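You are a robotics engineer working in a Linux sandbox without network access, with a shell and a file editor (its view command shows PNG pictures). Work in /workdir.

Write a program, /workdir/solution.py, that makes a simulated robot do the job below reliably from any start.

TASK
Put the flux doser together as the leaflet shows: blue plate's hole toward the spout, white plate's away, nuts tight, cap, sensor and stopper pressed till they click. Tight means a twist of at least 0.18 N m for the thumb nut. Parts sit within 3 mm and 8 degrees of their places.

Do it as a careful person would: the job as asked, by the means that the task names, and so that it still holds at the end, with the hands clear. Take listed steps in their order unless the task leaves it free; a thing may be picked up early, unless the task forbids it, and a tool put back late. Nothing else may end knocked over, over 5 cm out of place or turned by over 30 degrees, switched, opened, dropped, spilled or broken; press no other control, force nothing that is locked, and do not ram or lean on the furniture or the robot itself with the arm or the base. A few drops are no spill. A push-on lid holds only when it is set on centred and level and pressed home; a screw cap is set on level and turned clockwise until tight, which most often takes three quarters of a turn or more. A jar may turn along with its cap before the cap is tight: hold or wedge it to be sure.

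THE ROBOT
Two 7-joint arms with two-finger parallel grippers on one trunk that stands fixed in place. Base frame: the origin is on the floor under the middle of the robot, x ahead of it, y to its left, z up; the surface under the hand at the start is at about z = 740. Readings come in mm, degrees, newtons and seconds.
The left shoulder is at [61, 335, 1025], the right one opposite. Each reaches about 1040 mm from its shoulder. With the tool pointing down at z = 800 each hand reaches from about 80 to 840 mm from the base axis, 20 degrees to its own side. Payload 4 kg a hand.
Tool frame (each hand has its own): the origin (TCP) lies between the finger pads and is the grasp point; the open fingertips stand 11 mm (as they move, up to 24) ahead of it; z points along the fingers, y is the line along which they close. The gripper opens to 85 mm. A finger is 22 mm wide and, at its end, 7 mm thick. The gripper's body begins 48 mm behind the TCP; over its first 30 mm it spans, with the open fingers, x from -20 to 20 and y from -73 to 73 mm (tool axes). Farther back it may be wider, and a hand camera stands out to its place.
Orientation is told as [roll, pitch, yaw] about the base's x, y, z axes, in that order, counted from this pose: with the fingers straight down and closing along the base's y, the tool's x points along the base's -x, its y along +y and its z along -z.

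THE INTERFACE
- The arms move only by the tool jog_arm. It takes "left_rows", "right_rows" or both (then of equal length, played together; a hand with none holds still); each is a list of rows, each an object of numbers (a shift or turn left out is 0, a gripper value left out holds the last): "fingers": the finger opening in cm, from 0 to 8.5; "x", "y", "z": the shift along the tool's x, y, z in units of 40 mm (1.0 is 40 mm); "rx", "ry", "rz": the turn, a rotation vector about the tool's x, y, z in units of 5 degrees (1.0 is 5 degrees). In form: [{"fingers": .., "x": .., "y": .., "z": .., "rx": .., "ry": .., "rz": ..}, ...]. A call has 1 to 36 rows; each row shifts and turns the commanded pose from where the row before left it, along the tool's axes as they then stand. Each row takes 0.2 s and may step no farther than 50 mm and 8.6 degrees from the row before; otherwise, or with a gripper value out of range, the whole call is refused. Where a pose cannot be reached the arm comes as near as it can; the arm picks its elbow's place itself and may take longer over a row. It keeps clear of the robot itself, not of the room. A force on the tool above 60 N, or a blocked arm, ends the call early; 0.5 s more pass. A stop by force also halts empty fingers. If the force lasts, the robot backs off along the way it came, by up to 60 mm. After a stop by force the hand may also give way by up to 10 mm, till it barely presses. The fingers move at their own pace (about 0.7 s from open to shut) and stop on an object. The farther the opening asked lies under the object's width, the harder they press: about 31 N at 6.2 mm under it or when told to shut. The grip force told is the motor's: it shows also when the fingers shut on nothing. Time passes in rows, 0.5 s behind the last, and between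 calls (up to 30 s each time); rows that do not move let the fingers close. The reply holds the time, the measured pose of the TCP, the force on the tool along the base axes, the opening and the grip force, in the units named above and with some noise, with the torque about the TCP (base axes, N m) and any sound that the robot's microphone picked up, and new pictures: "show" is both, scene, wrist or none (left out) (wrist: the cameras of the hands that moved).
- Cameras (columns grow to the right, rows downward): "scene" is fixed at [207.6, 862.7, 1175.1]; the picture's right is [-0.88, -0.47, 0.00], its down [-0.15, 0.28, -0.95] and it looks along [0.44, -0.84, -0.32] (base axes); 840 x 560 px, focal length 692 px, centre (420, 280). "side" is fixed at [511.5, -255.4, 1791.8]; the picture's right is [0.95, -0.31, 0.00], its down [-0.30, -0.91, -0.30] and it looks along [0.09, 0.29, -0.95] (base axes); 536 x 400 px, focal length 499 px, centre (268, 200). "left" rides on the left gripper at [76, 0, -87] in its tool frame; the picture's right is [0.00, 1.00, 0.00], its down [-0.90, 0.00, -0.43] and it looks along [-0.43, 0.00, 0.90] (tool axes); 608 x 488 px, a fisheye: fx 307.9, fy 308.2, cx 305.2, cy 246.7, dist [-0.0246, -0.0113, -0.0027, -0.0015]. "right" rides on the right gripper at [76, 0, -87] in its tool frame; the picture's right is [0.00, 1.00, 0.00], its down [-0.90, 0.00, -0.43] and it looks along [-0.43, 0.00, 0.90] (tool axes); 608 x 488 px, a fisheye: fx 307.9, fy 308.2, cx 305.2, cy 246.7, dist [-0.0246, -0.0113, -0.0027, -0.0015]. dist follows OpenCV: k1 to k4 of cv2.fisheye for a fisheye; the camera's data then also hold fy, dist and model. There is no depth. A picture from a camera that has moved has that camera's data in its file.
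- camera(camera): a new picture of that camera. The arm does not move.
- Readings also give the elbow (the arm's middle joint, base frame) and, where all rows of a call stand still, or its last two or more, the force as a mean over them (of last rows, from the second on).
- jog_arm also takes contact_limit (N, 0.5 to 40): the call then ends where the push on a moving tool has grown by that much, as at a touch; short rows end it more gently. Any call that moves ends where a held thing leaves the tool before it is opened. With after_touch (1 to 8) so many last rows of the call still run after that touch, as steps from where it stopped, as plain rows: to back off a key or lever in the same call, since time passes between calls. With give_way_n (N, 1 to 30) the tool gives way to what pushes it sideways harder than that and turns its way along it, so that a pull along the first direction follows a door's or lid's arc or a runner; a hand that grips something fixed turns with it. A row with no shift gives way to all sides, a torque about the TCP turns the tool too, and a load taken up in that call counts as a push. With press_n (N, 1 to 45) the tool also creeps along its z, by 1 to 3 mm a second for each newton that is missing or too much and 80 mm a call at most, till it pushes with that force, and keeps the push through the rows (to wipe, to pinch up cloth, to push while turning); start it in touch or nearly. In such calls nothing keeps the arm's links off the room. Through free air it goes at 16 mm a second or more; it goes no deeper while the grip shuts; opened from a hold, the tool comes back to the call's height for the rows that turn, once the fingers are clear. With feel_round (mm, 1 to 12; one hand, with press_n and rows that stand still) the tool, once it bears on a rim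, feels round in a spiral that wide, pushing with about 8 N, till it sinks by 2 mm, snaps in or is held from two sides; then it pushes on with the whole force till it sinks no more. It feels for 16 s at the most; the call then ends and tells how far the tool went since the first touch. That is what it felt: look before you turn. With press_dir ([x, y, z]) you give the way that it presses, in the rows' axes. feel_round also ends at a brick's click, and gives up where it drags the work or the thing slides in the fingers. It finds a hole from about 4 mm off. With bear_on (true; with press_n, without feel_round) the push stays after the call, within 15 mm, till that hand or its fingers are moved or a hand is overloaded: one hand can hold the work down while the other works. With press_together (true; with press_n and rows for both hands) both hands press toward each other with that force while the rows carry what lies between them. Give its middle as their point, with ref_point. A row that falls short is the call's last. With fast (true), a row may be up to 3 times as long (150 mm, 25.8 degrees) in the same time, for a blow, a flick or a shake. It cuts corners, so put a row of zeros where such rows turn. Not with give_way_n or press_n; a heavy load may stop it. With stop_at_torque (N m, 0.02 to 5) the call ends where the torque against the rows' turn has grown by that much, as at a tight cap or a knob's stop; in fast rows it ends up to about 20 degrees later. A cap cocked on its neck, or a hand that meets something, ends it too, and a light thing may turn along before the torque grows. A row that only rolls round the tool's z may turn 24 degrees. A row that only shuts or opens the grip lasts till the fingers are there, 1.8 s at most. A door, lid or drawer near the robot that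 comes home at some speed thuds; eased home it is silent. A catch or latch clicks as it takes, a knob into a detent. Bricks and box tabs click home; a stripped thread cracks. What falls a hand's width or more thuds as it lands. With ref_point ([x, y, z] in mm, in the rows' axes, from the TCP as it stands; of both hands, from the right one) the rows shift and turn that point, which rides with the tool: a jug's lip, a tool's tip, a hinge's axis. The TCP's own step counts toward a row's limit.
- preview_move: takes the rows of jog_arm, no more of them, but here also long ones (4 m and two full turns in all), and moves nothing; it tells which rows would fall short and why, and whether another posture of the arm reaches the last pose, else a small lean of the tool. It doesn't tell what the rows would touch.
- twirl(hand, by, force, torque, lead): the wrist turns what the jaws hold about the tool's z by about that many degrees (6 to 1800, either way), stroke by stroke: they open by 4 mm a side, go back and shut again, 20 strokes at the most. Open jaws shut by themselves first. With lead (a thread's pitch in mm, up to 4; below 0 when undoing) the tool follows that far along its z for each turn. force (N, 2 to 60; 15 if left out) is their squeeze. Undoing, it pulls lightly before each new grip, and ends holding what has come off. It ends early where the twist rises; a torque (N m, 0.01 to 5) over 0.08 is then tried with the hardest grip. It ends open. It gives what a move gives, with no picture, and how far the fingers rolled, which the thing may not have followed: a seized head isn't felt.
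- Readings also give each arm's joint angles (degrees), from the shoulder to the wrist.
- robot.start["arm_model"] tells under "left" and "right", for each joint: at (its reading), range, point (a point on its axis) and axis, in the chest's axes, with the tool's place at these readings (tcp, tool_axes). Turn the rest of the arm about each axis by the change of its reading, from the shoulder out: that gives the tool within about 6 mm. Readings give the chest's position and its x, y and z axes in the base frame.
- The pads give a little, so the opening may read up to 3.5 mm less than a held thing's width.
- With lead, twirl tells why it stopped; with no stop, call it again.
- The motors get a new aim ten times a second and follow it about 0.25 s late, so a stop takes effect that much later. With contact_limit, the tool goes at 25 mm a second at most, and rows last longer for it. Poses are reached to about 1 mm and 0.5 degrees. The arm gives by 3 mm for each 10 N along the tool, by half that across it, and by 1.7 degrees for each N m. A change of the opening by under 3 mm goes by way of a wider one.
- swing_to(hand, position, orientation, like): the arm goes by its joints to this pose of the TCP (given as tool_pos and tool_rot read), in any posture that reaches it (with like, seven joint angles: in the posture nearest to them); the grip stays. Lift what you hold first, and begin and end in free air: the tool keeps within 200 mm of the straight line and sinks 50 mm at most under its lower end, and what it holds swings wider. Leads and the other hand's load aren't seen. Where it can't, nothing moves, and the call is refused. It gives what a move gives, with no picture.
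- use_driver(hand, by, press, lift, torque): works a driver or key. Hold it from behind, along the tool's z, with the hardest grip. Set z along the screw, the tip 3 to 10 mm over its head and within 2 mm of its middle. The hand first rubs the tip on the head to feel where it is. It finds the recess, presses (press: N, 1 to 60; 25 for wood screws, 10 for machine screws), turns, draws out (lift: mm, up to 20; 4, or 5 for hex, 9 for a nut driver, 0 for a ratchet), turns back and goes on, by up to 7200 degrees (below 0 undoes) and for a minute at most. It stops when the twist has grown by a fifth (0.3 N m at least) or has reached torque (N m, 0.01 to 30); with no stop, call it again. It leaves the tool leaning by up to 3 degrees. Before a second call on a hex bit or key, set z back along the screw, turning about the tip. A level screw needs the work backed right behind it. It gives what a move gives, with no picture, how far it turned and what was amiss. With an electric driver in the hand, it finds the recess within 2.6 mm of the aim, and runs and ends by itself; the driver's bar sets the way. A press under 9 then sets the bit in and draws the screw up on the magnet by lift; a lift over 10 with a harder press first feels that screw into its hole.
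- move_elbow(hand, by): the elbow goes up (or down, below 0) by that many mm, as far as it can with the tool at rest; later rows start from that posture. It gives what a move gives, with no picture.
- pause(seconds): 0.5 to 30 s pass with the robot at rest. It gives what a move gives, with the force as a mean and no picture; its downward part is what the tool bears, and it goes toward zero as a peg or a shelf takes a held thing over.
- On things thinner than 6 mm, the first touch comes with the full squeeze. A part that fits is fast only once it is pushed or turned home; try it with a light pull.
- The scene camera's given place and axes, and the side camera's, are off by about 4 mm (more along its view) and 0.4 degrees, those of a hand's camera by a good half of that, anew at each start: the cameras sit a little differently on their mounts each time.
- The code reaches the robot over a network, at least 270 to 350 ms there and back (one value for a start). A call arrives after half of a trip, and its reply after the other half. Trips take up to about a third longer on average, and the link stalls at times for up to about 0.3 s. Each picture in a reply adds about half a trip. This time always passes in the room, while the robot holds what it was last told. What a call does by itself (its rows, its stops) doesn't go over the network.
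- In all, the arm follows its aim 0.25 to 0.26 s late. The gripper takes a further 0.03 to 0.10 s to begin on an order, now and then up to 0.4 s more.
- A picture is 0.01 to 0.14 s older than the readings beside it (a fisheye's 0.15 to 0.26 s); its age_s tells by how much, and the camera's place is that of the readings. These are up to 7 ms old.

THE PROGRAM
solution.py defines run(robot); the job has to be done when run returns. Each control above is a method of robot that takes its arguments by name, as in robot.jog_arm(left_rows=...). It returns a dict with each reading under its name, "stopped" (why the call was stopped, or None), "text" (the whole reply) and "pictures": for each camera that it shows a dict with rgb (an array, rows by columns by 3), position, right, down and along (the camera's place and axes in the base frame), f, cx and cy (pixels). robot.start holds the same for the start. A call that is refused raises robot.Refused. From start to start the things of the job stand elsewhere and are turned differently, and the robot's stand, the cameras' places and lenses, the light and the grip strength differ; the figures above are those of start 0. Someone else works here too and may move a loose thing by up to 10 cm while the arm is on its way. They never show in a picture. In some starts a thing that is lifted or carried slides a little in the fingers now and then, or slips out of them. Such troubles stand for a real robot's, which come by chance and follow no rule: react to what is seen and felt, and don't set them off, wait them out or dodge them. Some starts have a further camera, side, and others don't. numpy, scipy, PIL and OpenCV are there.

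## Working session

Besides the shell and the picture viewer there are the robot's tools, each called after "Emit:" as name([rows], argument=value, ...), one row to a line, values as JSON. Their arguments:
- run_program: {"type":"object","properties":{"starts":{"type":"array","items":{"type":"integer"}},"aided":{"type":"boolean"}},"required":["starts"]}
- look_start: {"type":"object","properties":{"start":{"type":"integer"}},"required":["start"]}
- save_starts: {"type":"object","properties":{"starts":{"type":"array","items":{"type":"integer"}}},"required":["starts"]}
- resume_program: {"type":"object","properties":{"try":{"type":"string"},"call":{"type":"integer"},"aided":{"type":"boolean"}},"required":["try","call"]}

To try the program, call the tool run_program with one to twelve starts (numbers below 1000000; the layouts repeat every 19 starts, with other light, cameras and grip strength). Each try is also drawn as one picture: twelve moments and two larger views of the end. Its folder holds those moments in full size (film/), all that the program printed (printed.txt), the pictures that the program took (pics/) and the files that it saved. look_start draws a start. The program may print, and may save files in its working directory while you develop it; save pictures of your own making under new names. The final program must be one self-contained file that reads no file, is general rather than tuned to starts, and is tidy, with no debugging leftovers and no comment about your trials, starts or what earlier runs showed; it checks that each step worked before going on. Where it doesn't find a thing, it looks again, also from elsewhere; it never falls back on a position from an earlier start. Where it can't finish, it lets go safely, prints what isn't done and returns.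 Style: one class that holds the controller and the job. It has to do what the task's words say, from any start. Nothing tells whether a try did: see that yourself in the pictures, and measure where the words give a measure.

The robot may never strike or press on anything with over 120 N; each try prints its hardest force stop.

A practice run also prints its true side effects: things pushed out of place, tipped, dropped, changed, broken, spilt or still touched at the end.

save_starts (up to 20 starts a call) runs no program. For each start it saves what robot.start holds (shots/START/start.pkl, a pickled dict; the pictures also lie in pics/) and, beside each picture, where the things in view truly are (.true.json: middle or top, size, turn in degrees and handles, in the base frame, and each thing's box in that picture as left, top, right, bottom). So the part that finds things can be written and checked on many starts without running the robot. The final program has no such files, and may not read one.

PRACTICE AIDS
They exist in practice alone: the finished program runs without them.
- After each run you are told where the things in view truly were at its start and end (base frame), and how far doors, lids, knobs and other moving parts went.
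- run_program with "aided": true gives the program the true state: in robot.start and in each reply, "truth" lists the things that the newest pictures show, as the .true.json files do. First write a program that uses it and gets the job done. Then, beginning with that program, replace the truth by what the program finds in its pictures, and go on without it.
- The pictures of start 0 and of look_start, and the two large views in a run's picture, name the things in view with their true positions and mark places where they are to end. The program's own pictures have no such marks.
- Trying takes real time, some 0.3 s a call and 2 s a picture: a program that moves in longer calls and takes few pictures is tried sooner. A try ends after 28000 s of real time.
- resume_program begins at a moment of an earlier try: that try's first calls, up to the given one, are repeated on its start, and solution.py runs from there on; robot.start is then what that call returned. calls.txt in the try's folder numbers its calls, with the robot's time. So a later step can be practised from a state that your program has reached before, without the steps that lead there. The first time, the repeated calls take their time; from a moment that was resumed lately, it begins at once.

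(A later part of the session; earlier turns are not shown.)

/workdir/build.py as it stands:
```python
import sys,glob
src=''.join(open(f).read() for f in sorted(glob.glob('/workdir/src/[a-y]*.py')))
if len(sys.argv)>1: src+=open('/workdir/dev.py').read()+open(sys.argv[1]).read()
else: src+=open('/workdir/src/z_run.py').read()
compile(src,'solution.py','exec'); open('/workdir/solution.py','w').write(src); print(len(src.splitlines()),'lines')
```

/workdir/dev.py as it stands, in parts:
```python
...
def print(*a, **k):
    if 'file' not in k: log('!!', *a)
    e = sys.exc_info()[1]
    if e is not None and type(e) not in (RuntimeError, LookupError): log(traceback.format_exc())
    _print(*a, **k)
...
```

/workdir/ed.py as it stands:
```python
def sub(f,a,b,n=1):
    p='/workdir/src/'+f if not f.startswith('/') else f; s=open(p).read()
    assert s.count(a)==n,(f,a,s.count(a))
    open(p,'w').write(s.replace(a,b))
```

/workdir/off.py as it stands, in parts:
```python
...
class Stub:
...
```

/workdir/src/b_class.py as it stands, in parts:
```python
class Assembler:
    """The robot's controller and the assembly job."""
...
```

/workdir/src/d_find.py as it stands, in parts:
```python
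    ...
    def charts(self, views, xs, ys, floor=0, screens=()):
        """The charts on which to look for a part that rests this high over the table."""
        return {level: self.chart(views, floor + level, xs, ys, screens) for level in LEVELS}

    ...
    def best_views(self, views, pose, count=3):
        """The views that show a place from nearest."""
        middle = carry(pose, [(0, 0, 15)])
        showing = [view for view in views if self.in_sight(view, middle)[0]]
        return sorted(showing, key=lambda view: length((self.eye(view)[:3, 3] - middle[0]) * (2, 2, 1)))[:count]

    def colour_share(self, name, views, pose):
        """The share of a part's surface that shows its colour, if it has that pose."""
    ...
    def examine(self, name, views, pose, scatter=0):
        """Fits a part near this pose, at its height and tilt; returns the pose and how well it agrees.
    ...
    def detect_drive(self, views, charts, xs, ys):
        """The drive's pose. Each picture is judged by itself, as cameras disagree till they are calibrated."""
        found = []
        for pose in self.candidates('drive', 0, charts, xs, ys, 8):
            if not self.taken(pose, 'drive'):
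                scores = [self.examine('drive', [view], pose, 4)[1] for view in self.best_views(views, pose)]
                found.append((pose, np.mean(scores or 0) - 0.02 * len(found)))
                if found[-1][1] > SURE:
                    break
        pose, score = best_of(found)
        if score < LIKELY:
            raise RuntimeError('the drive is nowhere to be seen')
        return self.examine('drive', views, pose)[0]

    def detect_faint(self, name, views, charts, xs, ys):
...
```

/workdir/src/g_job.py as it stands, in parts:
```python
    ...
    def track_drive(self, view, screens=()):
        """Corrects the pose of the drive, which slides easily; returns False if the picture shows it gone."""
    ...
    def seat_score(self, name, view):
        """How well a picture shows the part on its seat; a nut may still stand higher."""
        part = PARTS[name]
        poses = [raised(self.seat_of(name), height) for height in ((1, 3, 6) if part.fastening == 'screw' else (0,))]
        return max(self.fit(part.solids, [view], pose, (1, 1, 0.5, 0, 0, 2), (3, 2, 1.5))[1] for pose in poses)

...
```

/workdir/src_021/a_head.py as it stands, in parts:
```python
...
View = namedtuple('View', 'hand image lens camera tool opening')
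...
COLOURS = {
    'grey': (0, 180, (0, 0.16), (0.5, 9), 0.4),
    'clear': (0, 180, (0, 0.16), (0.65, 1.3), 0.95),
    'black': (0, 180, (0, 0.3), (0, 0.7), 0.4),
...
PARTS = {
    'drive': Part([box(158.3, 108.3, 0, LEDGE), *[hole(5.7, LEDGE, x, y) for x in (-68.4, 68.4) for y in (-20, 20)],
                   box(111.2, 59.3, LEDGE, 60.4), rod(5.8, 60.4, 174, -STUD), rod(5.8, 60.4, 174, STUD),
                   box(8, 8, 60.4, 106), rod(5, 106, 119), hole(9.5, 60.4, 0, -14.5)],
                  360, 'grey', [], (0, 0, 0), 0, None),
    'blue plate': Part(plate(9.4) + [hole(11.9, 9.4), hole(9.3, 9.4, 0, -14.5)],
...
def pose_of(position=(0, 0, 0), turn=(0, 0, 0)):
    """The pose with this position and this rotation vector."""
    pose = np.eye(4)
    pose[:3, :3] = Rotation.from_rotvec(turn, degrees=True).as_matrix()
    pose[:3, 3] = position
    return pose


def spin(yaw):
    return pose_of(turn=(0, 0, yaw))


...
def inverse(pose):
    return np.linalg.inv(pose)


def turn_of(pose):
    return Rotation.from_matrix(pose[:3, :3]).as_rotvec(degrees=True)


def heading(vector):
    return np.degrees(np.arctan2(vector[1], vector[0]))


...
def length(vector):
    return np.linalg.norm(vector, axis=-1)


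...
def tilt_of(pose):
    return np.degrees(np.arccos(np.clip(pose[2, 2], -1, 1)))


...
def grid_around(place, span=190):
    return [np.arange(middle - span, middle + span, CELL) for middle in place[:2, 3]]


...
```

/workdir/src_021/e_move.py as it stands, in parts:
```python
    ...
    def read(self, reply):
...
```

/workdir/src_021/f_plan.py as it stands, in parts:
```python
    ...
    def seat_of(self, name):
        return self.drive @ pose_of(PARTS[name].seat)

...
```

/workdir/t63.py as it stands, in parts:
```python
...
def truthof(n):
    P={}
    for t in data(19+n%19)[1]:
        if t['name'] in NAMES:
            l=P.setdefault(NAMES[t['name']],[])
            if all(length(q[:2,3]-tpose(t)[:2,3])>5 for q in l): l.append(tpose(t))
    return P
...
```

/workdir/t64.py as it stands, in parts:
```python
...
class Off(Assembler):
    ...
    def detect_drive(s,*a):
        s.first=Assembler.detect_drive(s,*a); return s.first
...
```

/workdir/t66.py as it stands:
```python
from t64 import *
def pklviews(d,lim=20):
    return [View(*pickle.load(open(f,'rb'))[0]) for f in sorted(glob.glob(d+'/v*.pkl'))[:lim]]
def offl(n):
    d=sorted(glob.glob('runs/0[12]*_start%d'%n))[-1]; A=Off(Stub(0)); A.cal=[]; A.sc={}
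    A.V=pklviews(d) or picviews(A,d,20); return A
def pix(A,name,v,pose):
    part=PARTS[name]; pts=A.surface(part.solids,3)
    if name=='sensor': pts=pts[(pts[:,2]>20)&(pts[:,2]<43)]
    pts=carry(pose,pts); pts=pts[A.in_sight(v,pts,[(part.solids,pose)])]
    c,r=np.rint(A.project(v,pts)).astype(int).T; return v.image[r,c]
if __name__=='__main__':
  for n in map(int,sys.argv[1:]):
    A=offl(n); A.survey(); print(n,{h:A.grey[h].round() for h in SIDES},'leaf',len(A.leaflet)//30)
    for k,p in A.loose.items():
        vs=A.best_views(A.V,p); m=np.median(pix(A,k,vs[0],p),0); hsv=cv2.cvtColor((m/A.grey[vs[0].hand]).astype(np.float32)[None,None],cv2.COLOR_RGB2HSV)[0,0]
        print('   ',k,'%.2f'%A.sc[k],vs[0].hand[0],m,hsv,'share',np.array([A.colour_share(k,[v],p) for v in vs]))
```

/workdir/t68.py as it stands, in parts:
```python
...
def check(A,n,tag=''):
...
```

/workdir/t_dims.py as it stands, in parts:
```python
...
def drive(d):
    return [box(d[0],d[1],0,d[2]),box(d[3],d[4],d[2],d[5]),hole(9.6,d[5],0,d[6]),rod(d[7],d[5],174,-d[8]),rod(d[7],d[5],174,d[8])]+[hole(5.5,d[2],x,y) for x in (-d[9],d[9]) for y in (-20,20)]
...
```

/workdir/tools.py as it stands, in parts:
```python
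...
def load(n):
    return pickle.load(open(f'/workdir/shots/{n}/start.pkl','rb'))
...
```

```bash
cd /workdir && cat > t69.py <<'E'
from t66 import *
import collections
r=np.random.default_rng(0)
def worse(v,g): return v._replace(image=np.clip(cv2.GaussianBlur(v.image,(0,0),.8)*g+r.normal(0,2.5,v.image.shape),0,255).astype(np.uint8))
D=collections.defaultdict(list); A=Assembler(Stub(0))
for f in sorted(glob.glob('runs/01[6-8]*/log.txt')+glob.glob('runs/020*/log.txt'))[int(sys.argv[1])::2]:
    d=f[:-8]; last=None; st=int(d.split('start')[1]); L=open(f).read().split('\n')
    for i,l in enumerate(L):
        m=re.match(r'\s+(close|seated)@(\d+) .*?(score )?([\d.]+) (col [\d.]+ )?TRUE (.*) off \[(.*)\] tilt (\d+)',l)
        if not m or last==m.group(2): continue
        last=m.group(2); n=int(last); name=m.group(6)
        if int(m.group(8))>2 or np.linalg.norm(np.array(m.group(7).split(),float))>3: continue
        v,A.mount,G,A.drive,A.built,_,A.loose=pickle.load(open(f'{d}/v{n:03d}.pkl','rb')); v=View(*v)
        g=.8 if G[v.hand].mean()<140 else 1.15
        A.grey={h:G[h]*g*min(1,172/(G[h]*g).mean()) for h in G}; w=worse(v,g); k='nut' if 'nut' in name else name
        if m.group(1)=='close':
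            if name not in A.loose or tilt_of(A.loose[name])>3: continue
            p,s=A.examine(name,[w],A.loose[name],4); D['close',k].append((round(s,2),float(m.group(4)),st,n,int(length(turn_of(inverse(p)@A.loose[name])))))
        else:
            sh=[]; F=A.fit
            def fit(*a,**kk): x=F(*a,**kk); sh.append(x[1]); return x
            A.fit=fit; p=A.drive; ok=A.track_drive(w,[(PARTS[name].solids,A.seat_of(name))]); del A.fit
            if sh: D['drive',k].append((round(max(sh),2),round(float(length((A.drive-p)[:3,3])),1),st,n))
            D['seated',k].append((round(A.seat_score(name,w),2),float(m.group(4)),st,n))
pickle.dump(D,open('/tmp/D%s.pkl'%sys.argv[1],'wb'))
E
export OMP_NUM_THREADS=1 OPENBLAS_NUM_THREADS=1; (timeout 560 python3 t69.py 0 > o1.txt 2>&1 & timeout 560 python3 t69.py 1 > o2.txt 2>&1; wait); cat o1.txt o2.txt; python3 - <<'E'
import pickle,numpy as np
a,b=[pickle.load(open('/tmp/D%d.pkl'%i,'rb')) for i in (0,1)]
for k in sorted(a):
    v=sorted(a[k]+b[k]); print(k,len(v),'med %.2f'%np.median([x[0] for x in v]),[tuple(map(float,x)) for x in v[:2]],[x for x in v if k[0]=='close' and x[4]>20], 'maxmove %.1f'%max(x[1] for x in v) if k[0]=='drive' else '')
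E
```

```text
('close', 'barrel') 47 med 0.56 [(0.49, 0.53, 132.0, 236.0, 0.0), (0.5, 0.46, 129.0, 333.0, 0.0)] [] 
('close', 'blue plate') 58 med 0.85 [(0.73, 0.83, 99.0, 47.0, 0.0), (0.75, 0.88, 129.0, 47.0, 0.0)] [] 
('close', 'cap') 53 med 0.71 [(0.64, 0.75, 130.0, 138.0, 0.0), (0.64, 0.76, 127.0, 158.0, 0.0)] [] 
('close', 'holder') 45 med 0.72 [(0.64, 0.72, 110.0, 181.0, 0.0), (0.66, 0.68, 79.0, 142.0, 0.0)] [] 
('close', 'housing') 63 med 0.70 [(0.51, 0.51, 107.0, 107.0, 0.0), (0.56, 0.62, 126.0, 76.0, 0.0)] [] 
('close', 'nut') 95 med 0.65 [(0.53, 0.58, 92.0, 233.0, 0.0), (0.56, 0.63, 92.0, 213.0, 0.0)] [] 
('close', 'sensor') 39 med 0.55 [(0.49, 0.53, 96.0, 391.0, 0.0), (0.5, 0.51, 132.0, 387.0, 0.0)] [] 
('close', 'stirrer') 64 med 0.75 [(0.58, 0.63, 129.0, 90.0, 0.0), (0.59, 0.71, 96.0, 126.0, 0.0)] [] 
('close', 'stopper') 54 med 0.66 [(0.55, 0.67, 96.0, 320.0, 0.0), (0.59, 0.67, 129.0, 397.0, 0.0)] [] 
('close', 'wheel') 55 med 0.78 [(0.69, 0.8, 129.0, 58.0, 1.0), (0.71, 0.8, 88.0, 58.0, 0.0)] [] 
('close', 'white plate') 72 med 0.79 [(0.57, 0.78, 107.0, 128.0, 0.0), (0.62, 0.81, 86.0, 77.0, 0.0)] [] 
('drive', 'barrel') 34 med 0.60 [(0.53, 0.3, 132.0, 276.0), (0.55, 0.1, 90.0, 163.0)] [] maxmove 1.1
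('drive', 'blue plate') 42 med 0.76 [(0.62, 0.3, 96.0, 54.0), (0.69, 0.3, 85.0, 55.0)] [] maxmove 0.9
('drive', 'cap') 39 med 0.61 [(0.5, 0.4, 104.0, 217.0), (0.51, 0.6, 132.0, 232.0)] [] maxmove 0.6
('drive', 'holder') 21 med 0.63 [(0.53, 0.3, 87.0, 138.0), (0.56, 0.2, 81.0, 126.0)] [] maxmove 1.2
('drive', 'housing') 41 med 0.69 [(0.61, 0.0, 104.0, 138.0), (0.61, 0.2, 98.0, 88.0)] [] maxmove 1.1
('drive', 'nut') 65 med 0.56 [(0.44, 0.6, 93.0, 281.0), (0.46, 0.2, 132.0, 325.0)] [] maxmove 1.3
('drive', 'sensor') 24 med 0.61 [(0.52, 0.3, 132.0, 394.0), (0.54, 0.4, 85.0, 253.0)] [] maxmove 0.7
('drive', 'stirrer') 38 med 0.57 [(0.4, 0.6, 96.0, 134.0), (0.49, 0.3, 78.0, 128.0)] [] maxmove 1.6
('drive', 'stopper') 26 med 0.59 [(0.51, 0.1, 95.0, 325.0), (0.54, 0.1, 133.0, 344.0)] [] maxmove 0.6
('drive', 'wheel') 40 med 0.66 [(0.58, 0.3, 96.0, 65.0), (0.61, 0.2, 91.0, 79.0)] [] maxmove 1.4
('drive', 'white plate') 38 med 0.68 [(0.54, 0.3, 96.0, 122.0), (0.61, 0.1, 132.0, 119.0)] [] maxmove 1.2
('seated', 'barrel') 34 med 0.52 [(0.42, 0.58, 127.0, 190.0), (0.43, 0.49, 84.0, 118.0)] [] 
('seated', 'blue plate') 42 med 0.59 [(0.42, 0.57, 85.0, 55.0), (0.46, 0.48, 84.0, 53.0)] [] 
('seated', 'cap') 39 med 0.58 [(0.45, 0.52, 129.0, 328.0), (0.5, 0.56, 112.0, 134.0)] [] 
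('seated', 'holder') 33 med 0.70 [(0.64, 0.67, 92.0, 171.0), (0.65, 0.69, 88.0, 145.0)] [] 
('seated', 'housing') 41 med 0.59 [(0.4, 0.46, 96.0, 99.0), (0.51, 0.61, 85.0, 75.0)] [] 
('seated', 'nut') 65 med 0.66 [(0.55, 0.63, 129.0, 497.0), (0.56, 0.65, 133.0, 317.0)] [] 
('seated', 'sensor') 24 med 0.55 [(0.51, 0.54, 96.0, 398.0), (0.52, 0.54, 84.0, 230.0)] [] 
('seated', 'stirrer') 38 med 0.70 [(0.42, 0.65, 96.0, 134.0), (0.64, 0.73, 90.0, 126.0)] [] 
('seated', 'stopper') 26 med 0.63 [(0.49, 0.52, 77.0, 238.0), (0.51, 0.51, 80.0, 224.0)] [] 
('seated', 'wheel') 40 med 0.80 [(0.65, 0.73, 129.0, 66.0), (0.69, 0.8, 132.0, 97.0)] [] 
('seated', 'white plate') 38 med 0.70 [(0.51, 0.66, 83.0, 84.0), (0.52, 0.68, 81.0, 87.0)] [] 
```

```bash
cd /workdir && cat > t70.py <<'E'
from t66 import *
r=np.random.default_rng(0)
def worse(v,g): return v._replace(image=np.clip(cv2.GaussianBlur(v.image,(0,0),.8)*g+r.normal(0,2.5,v.image.shape),0,255).astype(np.uint8))
A=Assembler(Stub(0)); R=[]
if sys.argv[1]=='0':
  for d in sorted(glob.glob('runs/01[4-8]_*')+glob.glob('runs/020_*')):
    fs=sorted(glob.glob(d+'/v*.pkl'))
    if len(fs)<22: continue
    _,A.mount,A.grey,A.drive,_,_,_=pickle.load(open(fs[20],'rb')); A.built=[]
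    V=[worse(v,.8 if A.grey[v.hand].mean()<140 else 1.15) for v in A.best_views(pklviews(d),A.drive)]; S=PARTS['drive'].solids
    s=[A.fit(S[-1:],V,w,(0.7,0.7,0,0,0,0),(2.5,1.5),screens=[(S,w)])[1] for w in (A.drive,A.drive@spin(180))]
    R.append((round(s[0]-s[1],2),round(s[0],2),d[-6:]))
  print(len(R),sorted(R)[:8])
else:
  for f in sorted(glob.glob('runs/018*/log.txt')):
    d=f[:-8]; t=open(f).read(); seen=set()
    s=pickle.load(open(sorted(glob.glob(d+'/state_*.pkl'),key=lambda f:int(f.split('_')[-1][:-4]))[0],'rb')); A.clutter,A.leaflet=s['clutter'],s['leaflet']
    for m in re.finditer(r'!! Trouble.*\n(?:#.*\n)*\s+drive@(\d+) True',t):
        n=int(m.group(1)); v,A.mount,A.grey,D,A.built,_,A.loose=pickle.load(open(f'{d}/v{n:03d}.pkl','rb')); v=View(*v)
        if len(A.built) in seen: continue
        seen.add(len(A.built)); A.drive=pose_of((50,-40,0))@D; g=grid_around(A.drive)
        try: p=A.detect_drive([v],A.charts([v],*g),*g); R.append((len(A.built),round(float(length((p-D)[:3,3])),1),round(A.examine('drive',[v],p)[1],2)))
        except RuntimeError: R.append((len(A.built),-1,round(A.examine('drive',[v],D)[1],2),round(float(A.colour_share('drive',[v],D)),2)))
  print(sorted(R))
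E
export OMP_NUM_THREADS=1 OPENBLAS_NUM_THREADS=1; (timeout 560 python3 t70.py 0 > o1.txt 2>&1 & timeout 560 python3 t70.py 1 > o2.txt 2>&1; wait); cat o1.txt o2.txt
```

```text
70 [(-0.76, 0.18, 'tart63'), (-0.71, 0.19, 'tart66'), (-0.71, 0.2, 'tart68'), (0.55, 0.81, 'art131'), (0.55, 0.82, 'tart74'), (0.55, 0.82, 'tart89'), (0.55, 0.84, 'tart71'), (0.55, 0.87, 'tart82')]
[(0, -1, np.float64(0.42), 0.38), (0, -1, 0.64, 0.42), (0, 0.2, 0.76), (0, 0.3, 0.78), (0, 0.5, 0.74), (0, 0.6, 0.78), (1, -1, 0.63, 0.6), (1, -1, 0.67, 0.48), (1, -1, 0.73, 0.41), (1, -1, 0.73, 0.59), (1, 0.4, 0.78), (1, 1.0, 0.65), (2, -1, 0.7, 0.41), (2, 0.2, 0.67), (2, 0.3, 0.75), (2, 0.8, 0.74), (3, -1, 0.65, 0.6), (3, 0.1, 0.6), (3, 0.1, 0.64), (3, 0.3, 0.68), (3, 8.1, 0.32), (4, 0.5, 0.57), (4, 0.5, 0.75), (4, 0.6, 0.56), (4, 0.6, 0.71), (5, 0.2, 0.58), (5, 0.2, 0.77), (5, 0.3, 0.76), (5, 0.4, 0.68), (6, 0.2, 0.65), (6, 0.4, 0.69), (7, 0.3, 0.7), (7, 0.6, 0.68), (8, -1, np.float64(0.44), 0.38), (8, -1, 0.68, 0.46), (9, -1, 0.65, 0.56), (9, -1, 0.68, 0.46), (10, -1, np.float64(0.63), 0.41), (10, -1, 0.65, 0.62), (11, -1, 0.53, 0.44), (11, -1, 0.66, 0.57)]
```

```bash
cd /workdir && grep -n "spin(180)\|drive" x3.py | head; python3 - <<'E'
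from ed import sub
sub('a_head.py',"""    'grey': (0, 180, (0, 0.16), (0.5, 9), 0.4),
""","""    'any': (0, 180, (0, 1), (0, 9), 0.4),
    'grey': (0, 180, (0, 0.16), (0.5, 9), 0.4),
""")
sub('a_head.py',"360, 'grey', [], (0, 0, 0), 0, None)","360, 'any', [], (0, 0, 0), 0, None)")
E
export OMP_NUM_THREADS=1 OPENBLAS_NUM_THREADS=1; timeout 560 python3 t70.py 1
```

```text
[(0, 0.1, 0.65), (0, 0.2, 0.76), (0, 0.3, 0.78), (0, 0.4, 0.47), (0, 0.5, 0.74), (0, 0.6, 0.78), (1, 0.0, 0.71), (1, 0.2, 0.67), (1, 0.4, 0.72), (1, 0.4, 0.78), (1, 0.7, 0.62), (1, 1.0, 0.65), (2, 0.2, 0.67), (2, 0.3, 0.75), (2, 0.6, 0.7), (2, 0.8, 0.74), (3, 0.1, 0.6), (3, 0.1, 0.64), (3, 0.3, 0.68), (3, 2.9, 0.65), (3, 8.1, 0.32), (4, 0.5, 0.57), (4, 0.5, 0.75), (4, 0.6, 0.56), (4, 0.6, 0.71), (5, 0.2, 0.58), (5, 0.2, 0.77), (5, 0.3, 0.76), (5, 0.4, 0.68), (6, 0.2, 0.65), (6, 0.4, 0.69), (7, 0.3, 0.7), (7, 0.6, 0.68), (8, 0.5, 0.53), (8, 1.2, 0.68), (9, 0.3, 0.68), (9, 0.6, 0.53), (10, -1, 0.65, 1.0), (10, 0.3, 0.62), (11, 0.2, 0.53), (11, 4.8, 0.58)]
```

```bash
cd /workdir && python3 - <<'E'
from ed import sub
sub('d_find.py',"        return self.examine('drive', views, pose)[0]\n","        return self.examine('drive', views, pose, 6)[0]\n")
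E
cat x3.py | head -40; cat > /tmp/q.py <<'E'
import sys; sys.path.insert(0,'/workdir')
from t66 import *
A=Assembler(Stub(0))
for n in (63,66,68):
    d=glob.glob('runs/01*_start%d'%n)[0]; fs=sorted(glob.glob(d+'/v*.pkl'))
    _,A.mount,A.grey,A.drive,_,_,_=pickle.load(open(fs[20],'rb'))
    print(n,fs[18:22],heading(A.drive[:,0]),heading(truthof(n)['drive'][0][:,0]),[round(heading(pickle.load(open(f,'rb'))[3][:,0])) for f in fs[13:26]])
E
python3 /tmp/q.py
```

```text
def topple(A, name, lean):
    if name not in A.loose: A.search(name)
    g = A.plan(name, A.loose[name]) or A.plan_relay(name, A.loose[name])
    if g is None: return True
    A.pick(name, g)
    h = A.held; hand = h.hand
    spots = np.mgrid[420:700:15, -260:261:15].reshape(2, -1).T
    points = A.obstacles(name)
    room = cKDTree(np.vstack([points, A.clutter])[:, :2]).query(spots)[0]
    r = length(spots - np.multiply(SHOULDER[:2], (1, SIDES[hand]))); room[(r > 650) | (r < 420)] = 0
    for spot in spots[np.argsort(-room)][:40]:
        tools = [pose_of((*spot, TABLE + 56 + (name == 'barrel') * 25), (0, 0, yaw)) @ DOWN @ pose_of(turn=(0, lean, 0)) for yaw in range(0, 360, 15)]
        c = [A.stance_cost(hand, t, 50, points, 60) for t in tools]
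        if min(c) < 15: break
    A.travel(hand, tools[int(np.argmin(c))]); A.let_go(hand, TABLE + 120)
    A.last_spot = pose_of((*spot, TABLE)); return True
def erect(A, name):
    A.troubles = max(A.troubles, 2)
    if name not in A.loose:
        A.trail = A.trail or [A.last_spot]; A.search(name)
    if tilt_of(A.loose[name]) < 5: return True
    g = A.plan_relay(name, A.loose[name])
    if g is None: log('NO PLAN'); return True
    A.pick(name, g)
    A.set_down()
    return False
def run(robot):
    A = make(robot)
    try:
        k = int(robot.start['left_tool_pos'][0] * 10 + .5) % 6
        if k > 1: return A.assemble()
        _print('scenario'); Spy.cap = 1000
        A.persist(A.survey)
        for name in (('stopper', 'first nut', 'cap', 'sensor', 'second nut', 'barrel', 'stirrer'), ('cap', 'first nut', 'barrel', 'stopper', 'stirrer', 'sensor'))[k]:
            log('######## topple', name)
            A.persist(partial(topple, A, name, 60))
            _print(name, A.persist(partial(erect, A, name)))
        A.persist(A.withdraw)
    except Exception: traceback.print_exc(file=sys.stdout)
63 ['runs/014_start63/v042.pkl', 'runs/014_start63/v044.pkl', 'runs/014_start63/v046.pkl', 'runs/014_start63/v050.pkl'] 90.5110395312956 -89.99999999999999 [91, 91, 91, 91, 91, 91, 91, 91, 91, 91, 91, 91, 91]
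66 ['runs/015_start66/v042.pkl', 'runs/015_start66/v044.pkl', 'runs/015_start66/v049.pkl', 'runs/015_start66/v053.pkl'] 32.495666020913404 -148.0 [33, 33, 33, 32, 32, 32, 32, 32, 32, 32, 32, 32, 32]
68 ['runs/015_start68/v043.pkl', 'runs/015_start68/v045.pkl', 'runs/015_start68/v048.pkl', 'runs/015_start68/v052.pkl'] 10.420969529668827 -170.0 [11, 11, 11, 10, 10, 10, 10, 10, 10, 10, 10, 10, 10]
```

```bash
cd /workdir && grep -c "self.drive = self.examine('drive'" runs/015_start66/solution.py runs/016_start77/solution.py; cat > t71.py <<'E'
from t68 import *
for n in map(int,sys.argv[1:]): check(offl(n),n)
E
export OMP_NUM_THREADS=1 OPENBLAS_NUM_THREADS=1; (timeout 560 python3 t71.py 63 66 139 53 54 55 56 57 58 59 60 61 62 64 65 > o1.txt 2>&1 & timeout 560 python3 t71.py 68 67 69 70 71 72 73 74 75 76 77 78 79 80 81 > o2.txt 2>&1; wait); cat o1.txt o2.txt | sed 's/\.  */ /g'
```

```text
runs/015_start66/solution.py:0
runs/016_start77/solution.py:1
63  first e1.4 cal [0.77 0 3 0.78 0 2 ] mount [5.0, 2.0] e0.6 y0.5 leaf 96 []
66  first e3.2 cal [0.73 0 3 0.72 0 3 ] mount [1.8, 4.8] e1.5 y0.5 leaf 110 []
139  first e1.3 cal [0.7  0 2 0.66 0 3 ] mount [1.2, 4.2] e1.7 y0.5 leaf 59 ['white plate 0.42 e1.4 y0']
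53  first e3.9 cal [0.76 0 2 0.74 0 2 ] mount [3.0, 1.7] e0.8 y0.4 leaf 93 []
54  first e1.6 cal [0.75 0 3 0.72 0 2 ] mount [2.3, 2.8] e0.8 y0.3 leaf 79 []
55  first e2.0 cal [0.76 0 2 0.75 0 3 ] mount [5.9, 1.0] e0.2 y0.4 leaf 93 []
56  first e3.7 cal [0.77 0 2 0.75 0 2 ] mount [2.7, 0.8] e0.8 y0.1 leaf 54 []
57  first e3.4 cal [0.77 0 2 0.75 0 2 ] mount [5.7, 2.5] e0.5 y0.5 leaf 48 []
58  first e0.6 cal [0.74 0 4 0.71 0 3 ] mount [1.8, 1.9] e1.0 y0.4 leaf 141 []
59  first e3.3 cal [0.77 0 3 0.71 0 3 ] mount [3.2, 5.3] e0.6 y0.1 leaf 96 []
60  first e0.7 cal [0.74 0 4 0.74 0 3 ] mount [2.8, 1.6] e0.3 y-0.4 leaf 115 []
61  first e1.6 cal [0.72 0 2 0.74 0 3 ] mount [5.5, 2.1] e0.1 y0.5 leaf 141 []
62  first e1.0 cal [0.75 0 2 0.77 0 2 ] mount [2.6, 2.3] e0.4 y-0.2 leaf 68 []
64  first e2.3 cal [0.7  0 2 0.74 0 2 ] mount [2.8, 5.6] e0.5 y-0.1 leaf 76 []
65  first e4.3 cal [0.74 0 2 0.77 0 2 ] mount [3.0, 2.5] e0.9 y-0.4 leaf 61 []
68  first e3.9 cal [0.69 0 3 0.75 0 2 ] mount [3.7, 5.3] e0.6 y0.3 leaf 113 []
67  first e1.7 cal [0.75 0 3 0.77 0 3 ] mount [2.8, 2.5] e0.1 y0.5 leaf 124 []
69  first e0.6 cal [0.72 0 3 0.72 0 3 ] mount [3.4, 1.5] e1.0 y-0.1 leaf 96 []
70  first e4.8 cal [0.8  0 2 0.76 0 2 ] mount [3.4, 2.9] e0.9 y0.4 leaf 117 []
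71  first e2.1 cal [0.71 0 3 0.76 0 3 ] mount [0.7, 2.5] e0.9 y0.5 leaf 64 []
72  first e1.2 cal [0.72 0 2 0.77 0 2 ] mount [4.3, 2.2] e0.6 y0.3 leaf 40 []
73  first e2.5 cal [0.74 0 3 0.74 0 3 ] mount [6.1, 3.8] e1.0 y0.4 leaf 73 []
74  first e2.5 cal [0.75 0 2 0.74 0 2 ] mount [6.9, 2.5] e0.4 y0.6 leaf 102 []
75  first e1.6 cal [0.78 0 2 0.76 0 3 ] mount [3.4, 6.1] e0.6 y0.1 leaf 77 []
76  first e3.7 cal [0.76 0 3 0.75 0 3 ] mount [3.5, 3.7] e0.6 y0.5 leaf 105 []
77  first e1.0 cal [0.7  0 4 0.73 0 3 ] mount [7.0, 2.7] e0.5 y0.4 leaf 126 []
78  first e1.6 cal [0.75 0 2 0.78 0 3 ] mount [5.9, 1.5] e0.6 y0.1 leaf 94 []
79  first e0.4 cal [0.74 0 2 0.71 0 2 ] mount [3.4, 2.8] e1.1 y-0.3 leaf 100 []
80  first e5.6 cal [0.69 0 2 0.75 0 2 ] mount [4.2, 1.1] e0.7 y0.5 leaf 119 ['barrel 0.43 e1.9 y0']
81  first e2.9 cal [0.74 0 2 0.77 0 2 ] mount [4.2, 1.4] e0.1 y-0.1 leaf 60 []
```

```bash
cd /workdir && python3 build.py && python3 lint.py && sed -n '/def calibrate/,/def search/p' src/g_job.py && cp -r src src_022 && cp solution.py solution_022.py
```

```text
1603 lines
never used __init__
long lines 0
    def calibrate(self, hand, views):
        """Finds how the hand's camera sits on its mount, by adding views of the drive to these."""
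        views += self.looks_at_drive(hand)
        near = [view for view in views if view.hand == hand and length(view.camera[:2, 3] - self.drive[:2, 3]) < 260]
        fit = partial(self.fit, PARTS['drive'].solids, spread=(5, 5, 0, 0, 0, 3), reaches=(12, 9, 6, 4, 2.5, 1.5))
        # Seen from four sides, the drive seems off its place to four sides.
        apparent = [best_of([fit([view], shift @ self.drive) for shift in [np.eye(4)] + around(9)])[0]
                    for view in views[-4:]]
        middle = blend(blend(*apparent[:2], 0.5), blend(*apparent[2:], 0.5), 0.5)
        found = []
        for mount in [np.eye(4)] + around(5) + around(10, 8):
            self.mount[hand] = mount
            pose, _ = fit(near, middle, calibrate=True)
            pose, share = fit(near, pose, reaches=(6, 4, 2.5, 1.5), calibrate=True)
            found.append(((pose, self.mount[hand]), share))
            if share > CERTAIN:
                break
        (self.drive, self.mount[hand]), share = best_of(found)
        if share < FAIR:
            self.decoys.append(self.drive)
            raise RuntimeError('the drive does not look the same from all sides')

    def survey(self):
        """Finds the drive, the parts and what else is on the table."""
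        self.drive, self.loose = None, {}
        self.mount = {hand: np.eye(4) for hand in SIDES}
        for hand in () if self.troubles else SIDES:
            self.swing_home(hand)
        views = self.sweep('left') + self.sweep('right')
        charts = self.charts(views, *TABLE_GRID)
        self.drive = self.detect_drive(views, charts, *TABLE_GRID)
        self.map_table(['white plate'], views, charts, least=0.2)
        for hand in ('right', 'left'):
            self.calibrate(hand, views)
        self.drive = self.examine('drive', views, self.drive)[0]
        self.map_table(list(PARTS)[1:], views, self.charts(views, *TABLE_GRID))
        self.surveyed = True
        return True

    def search(self, name):
```

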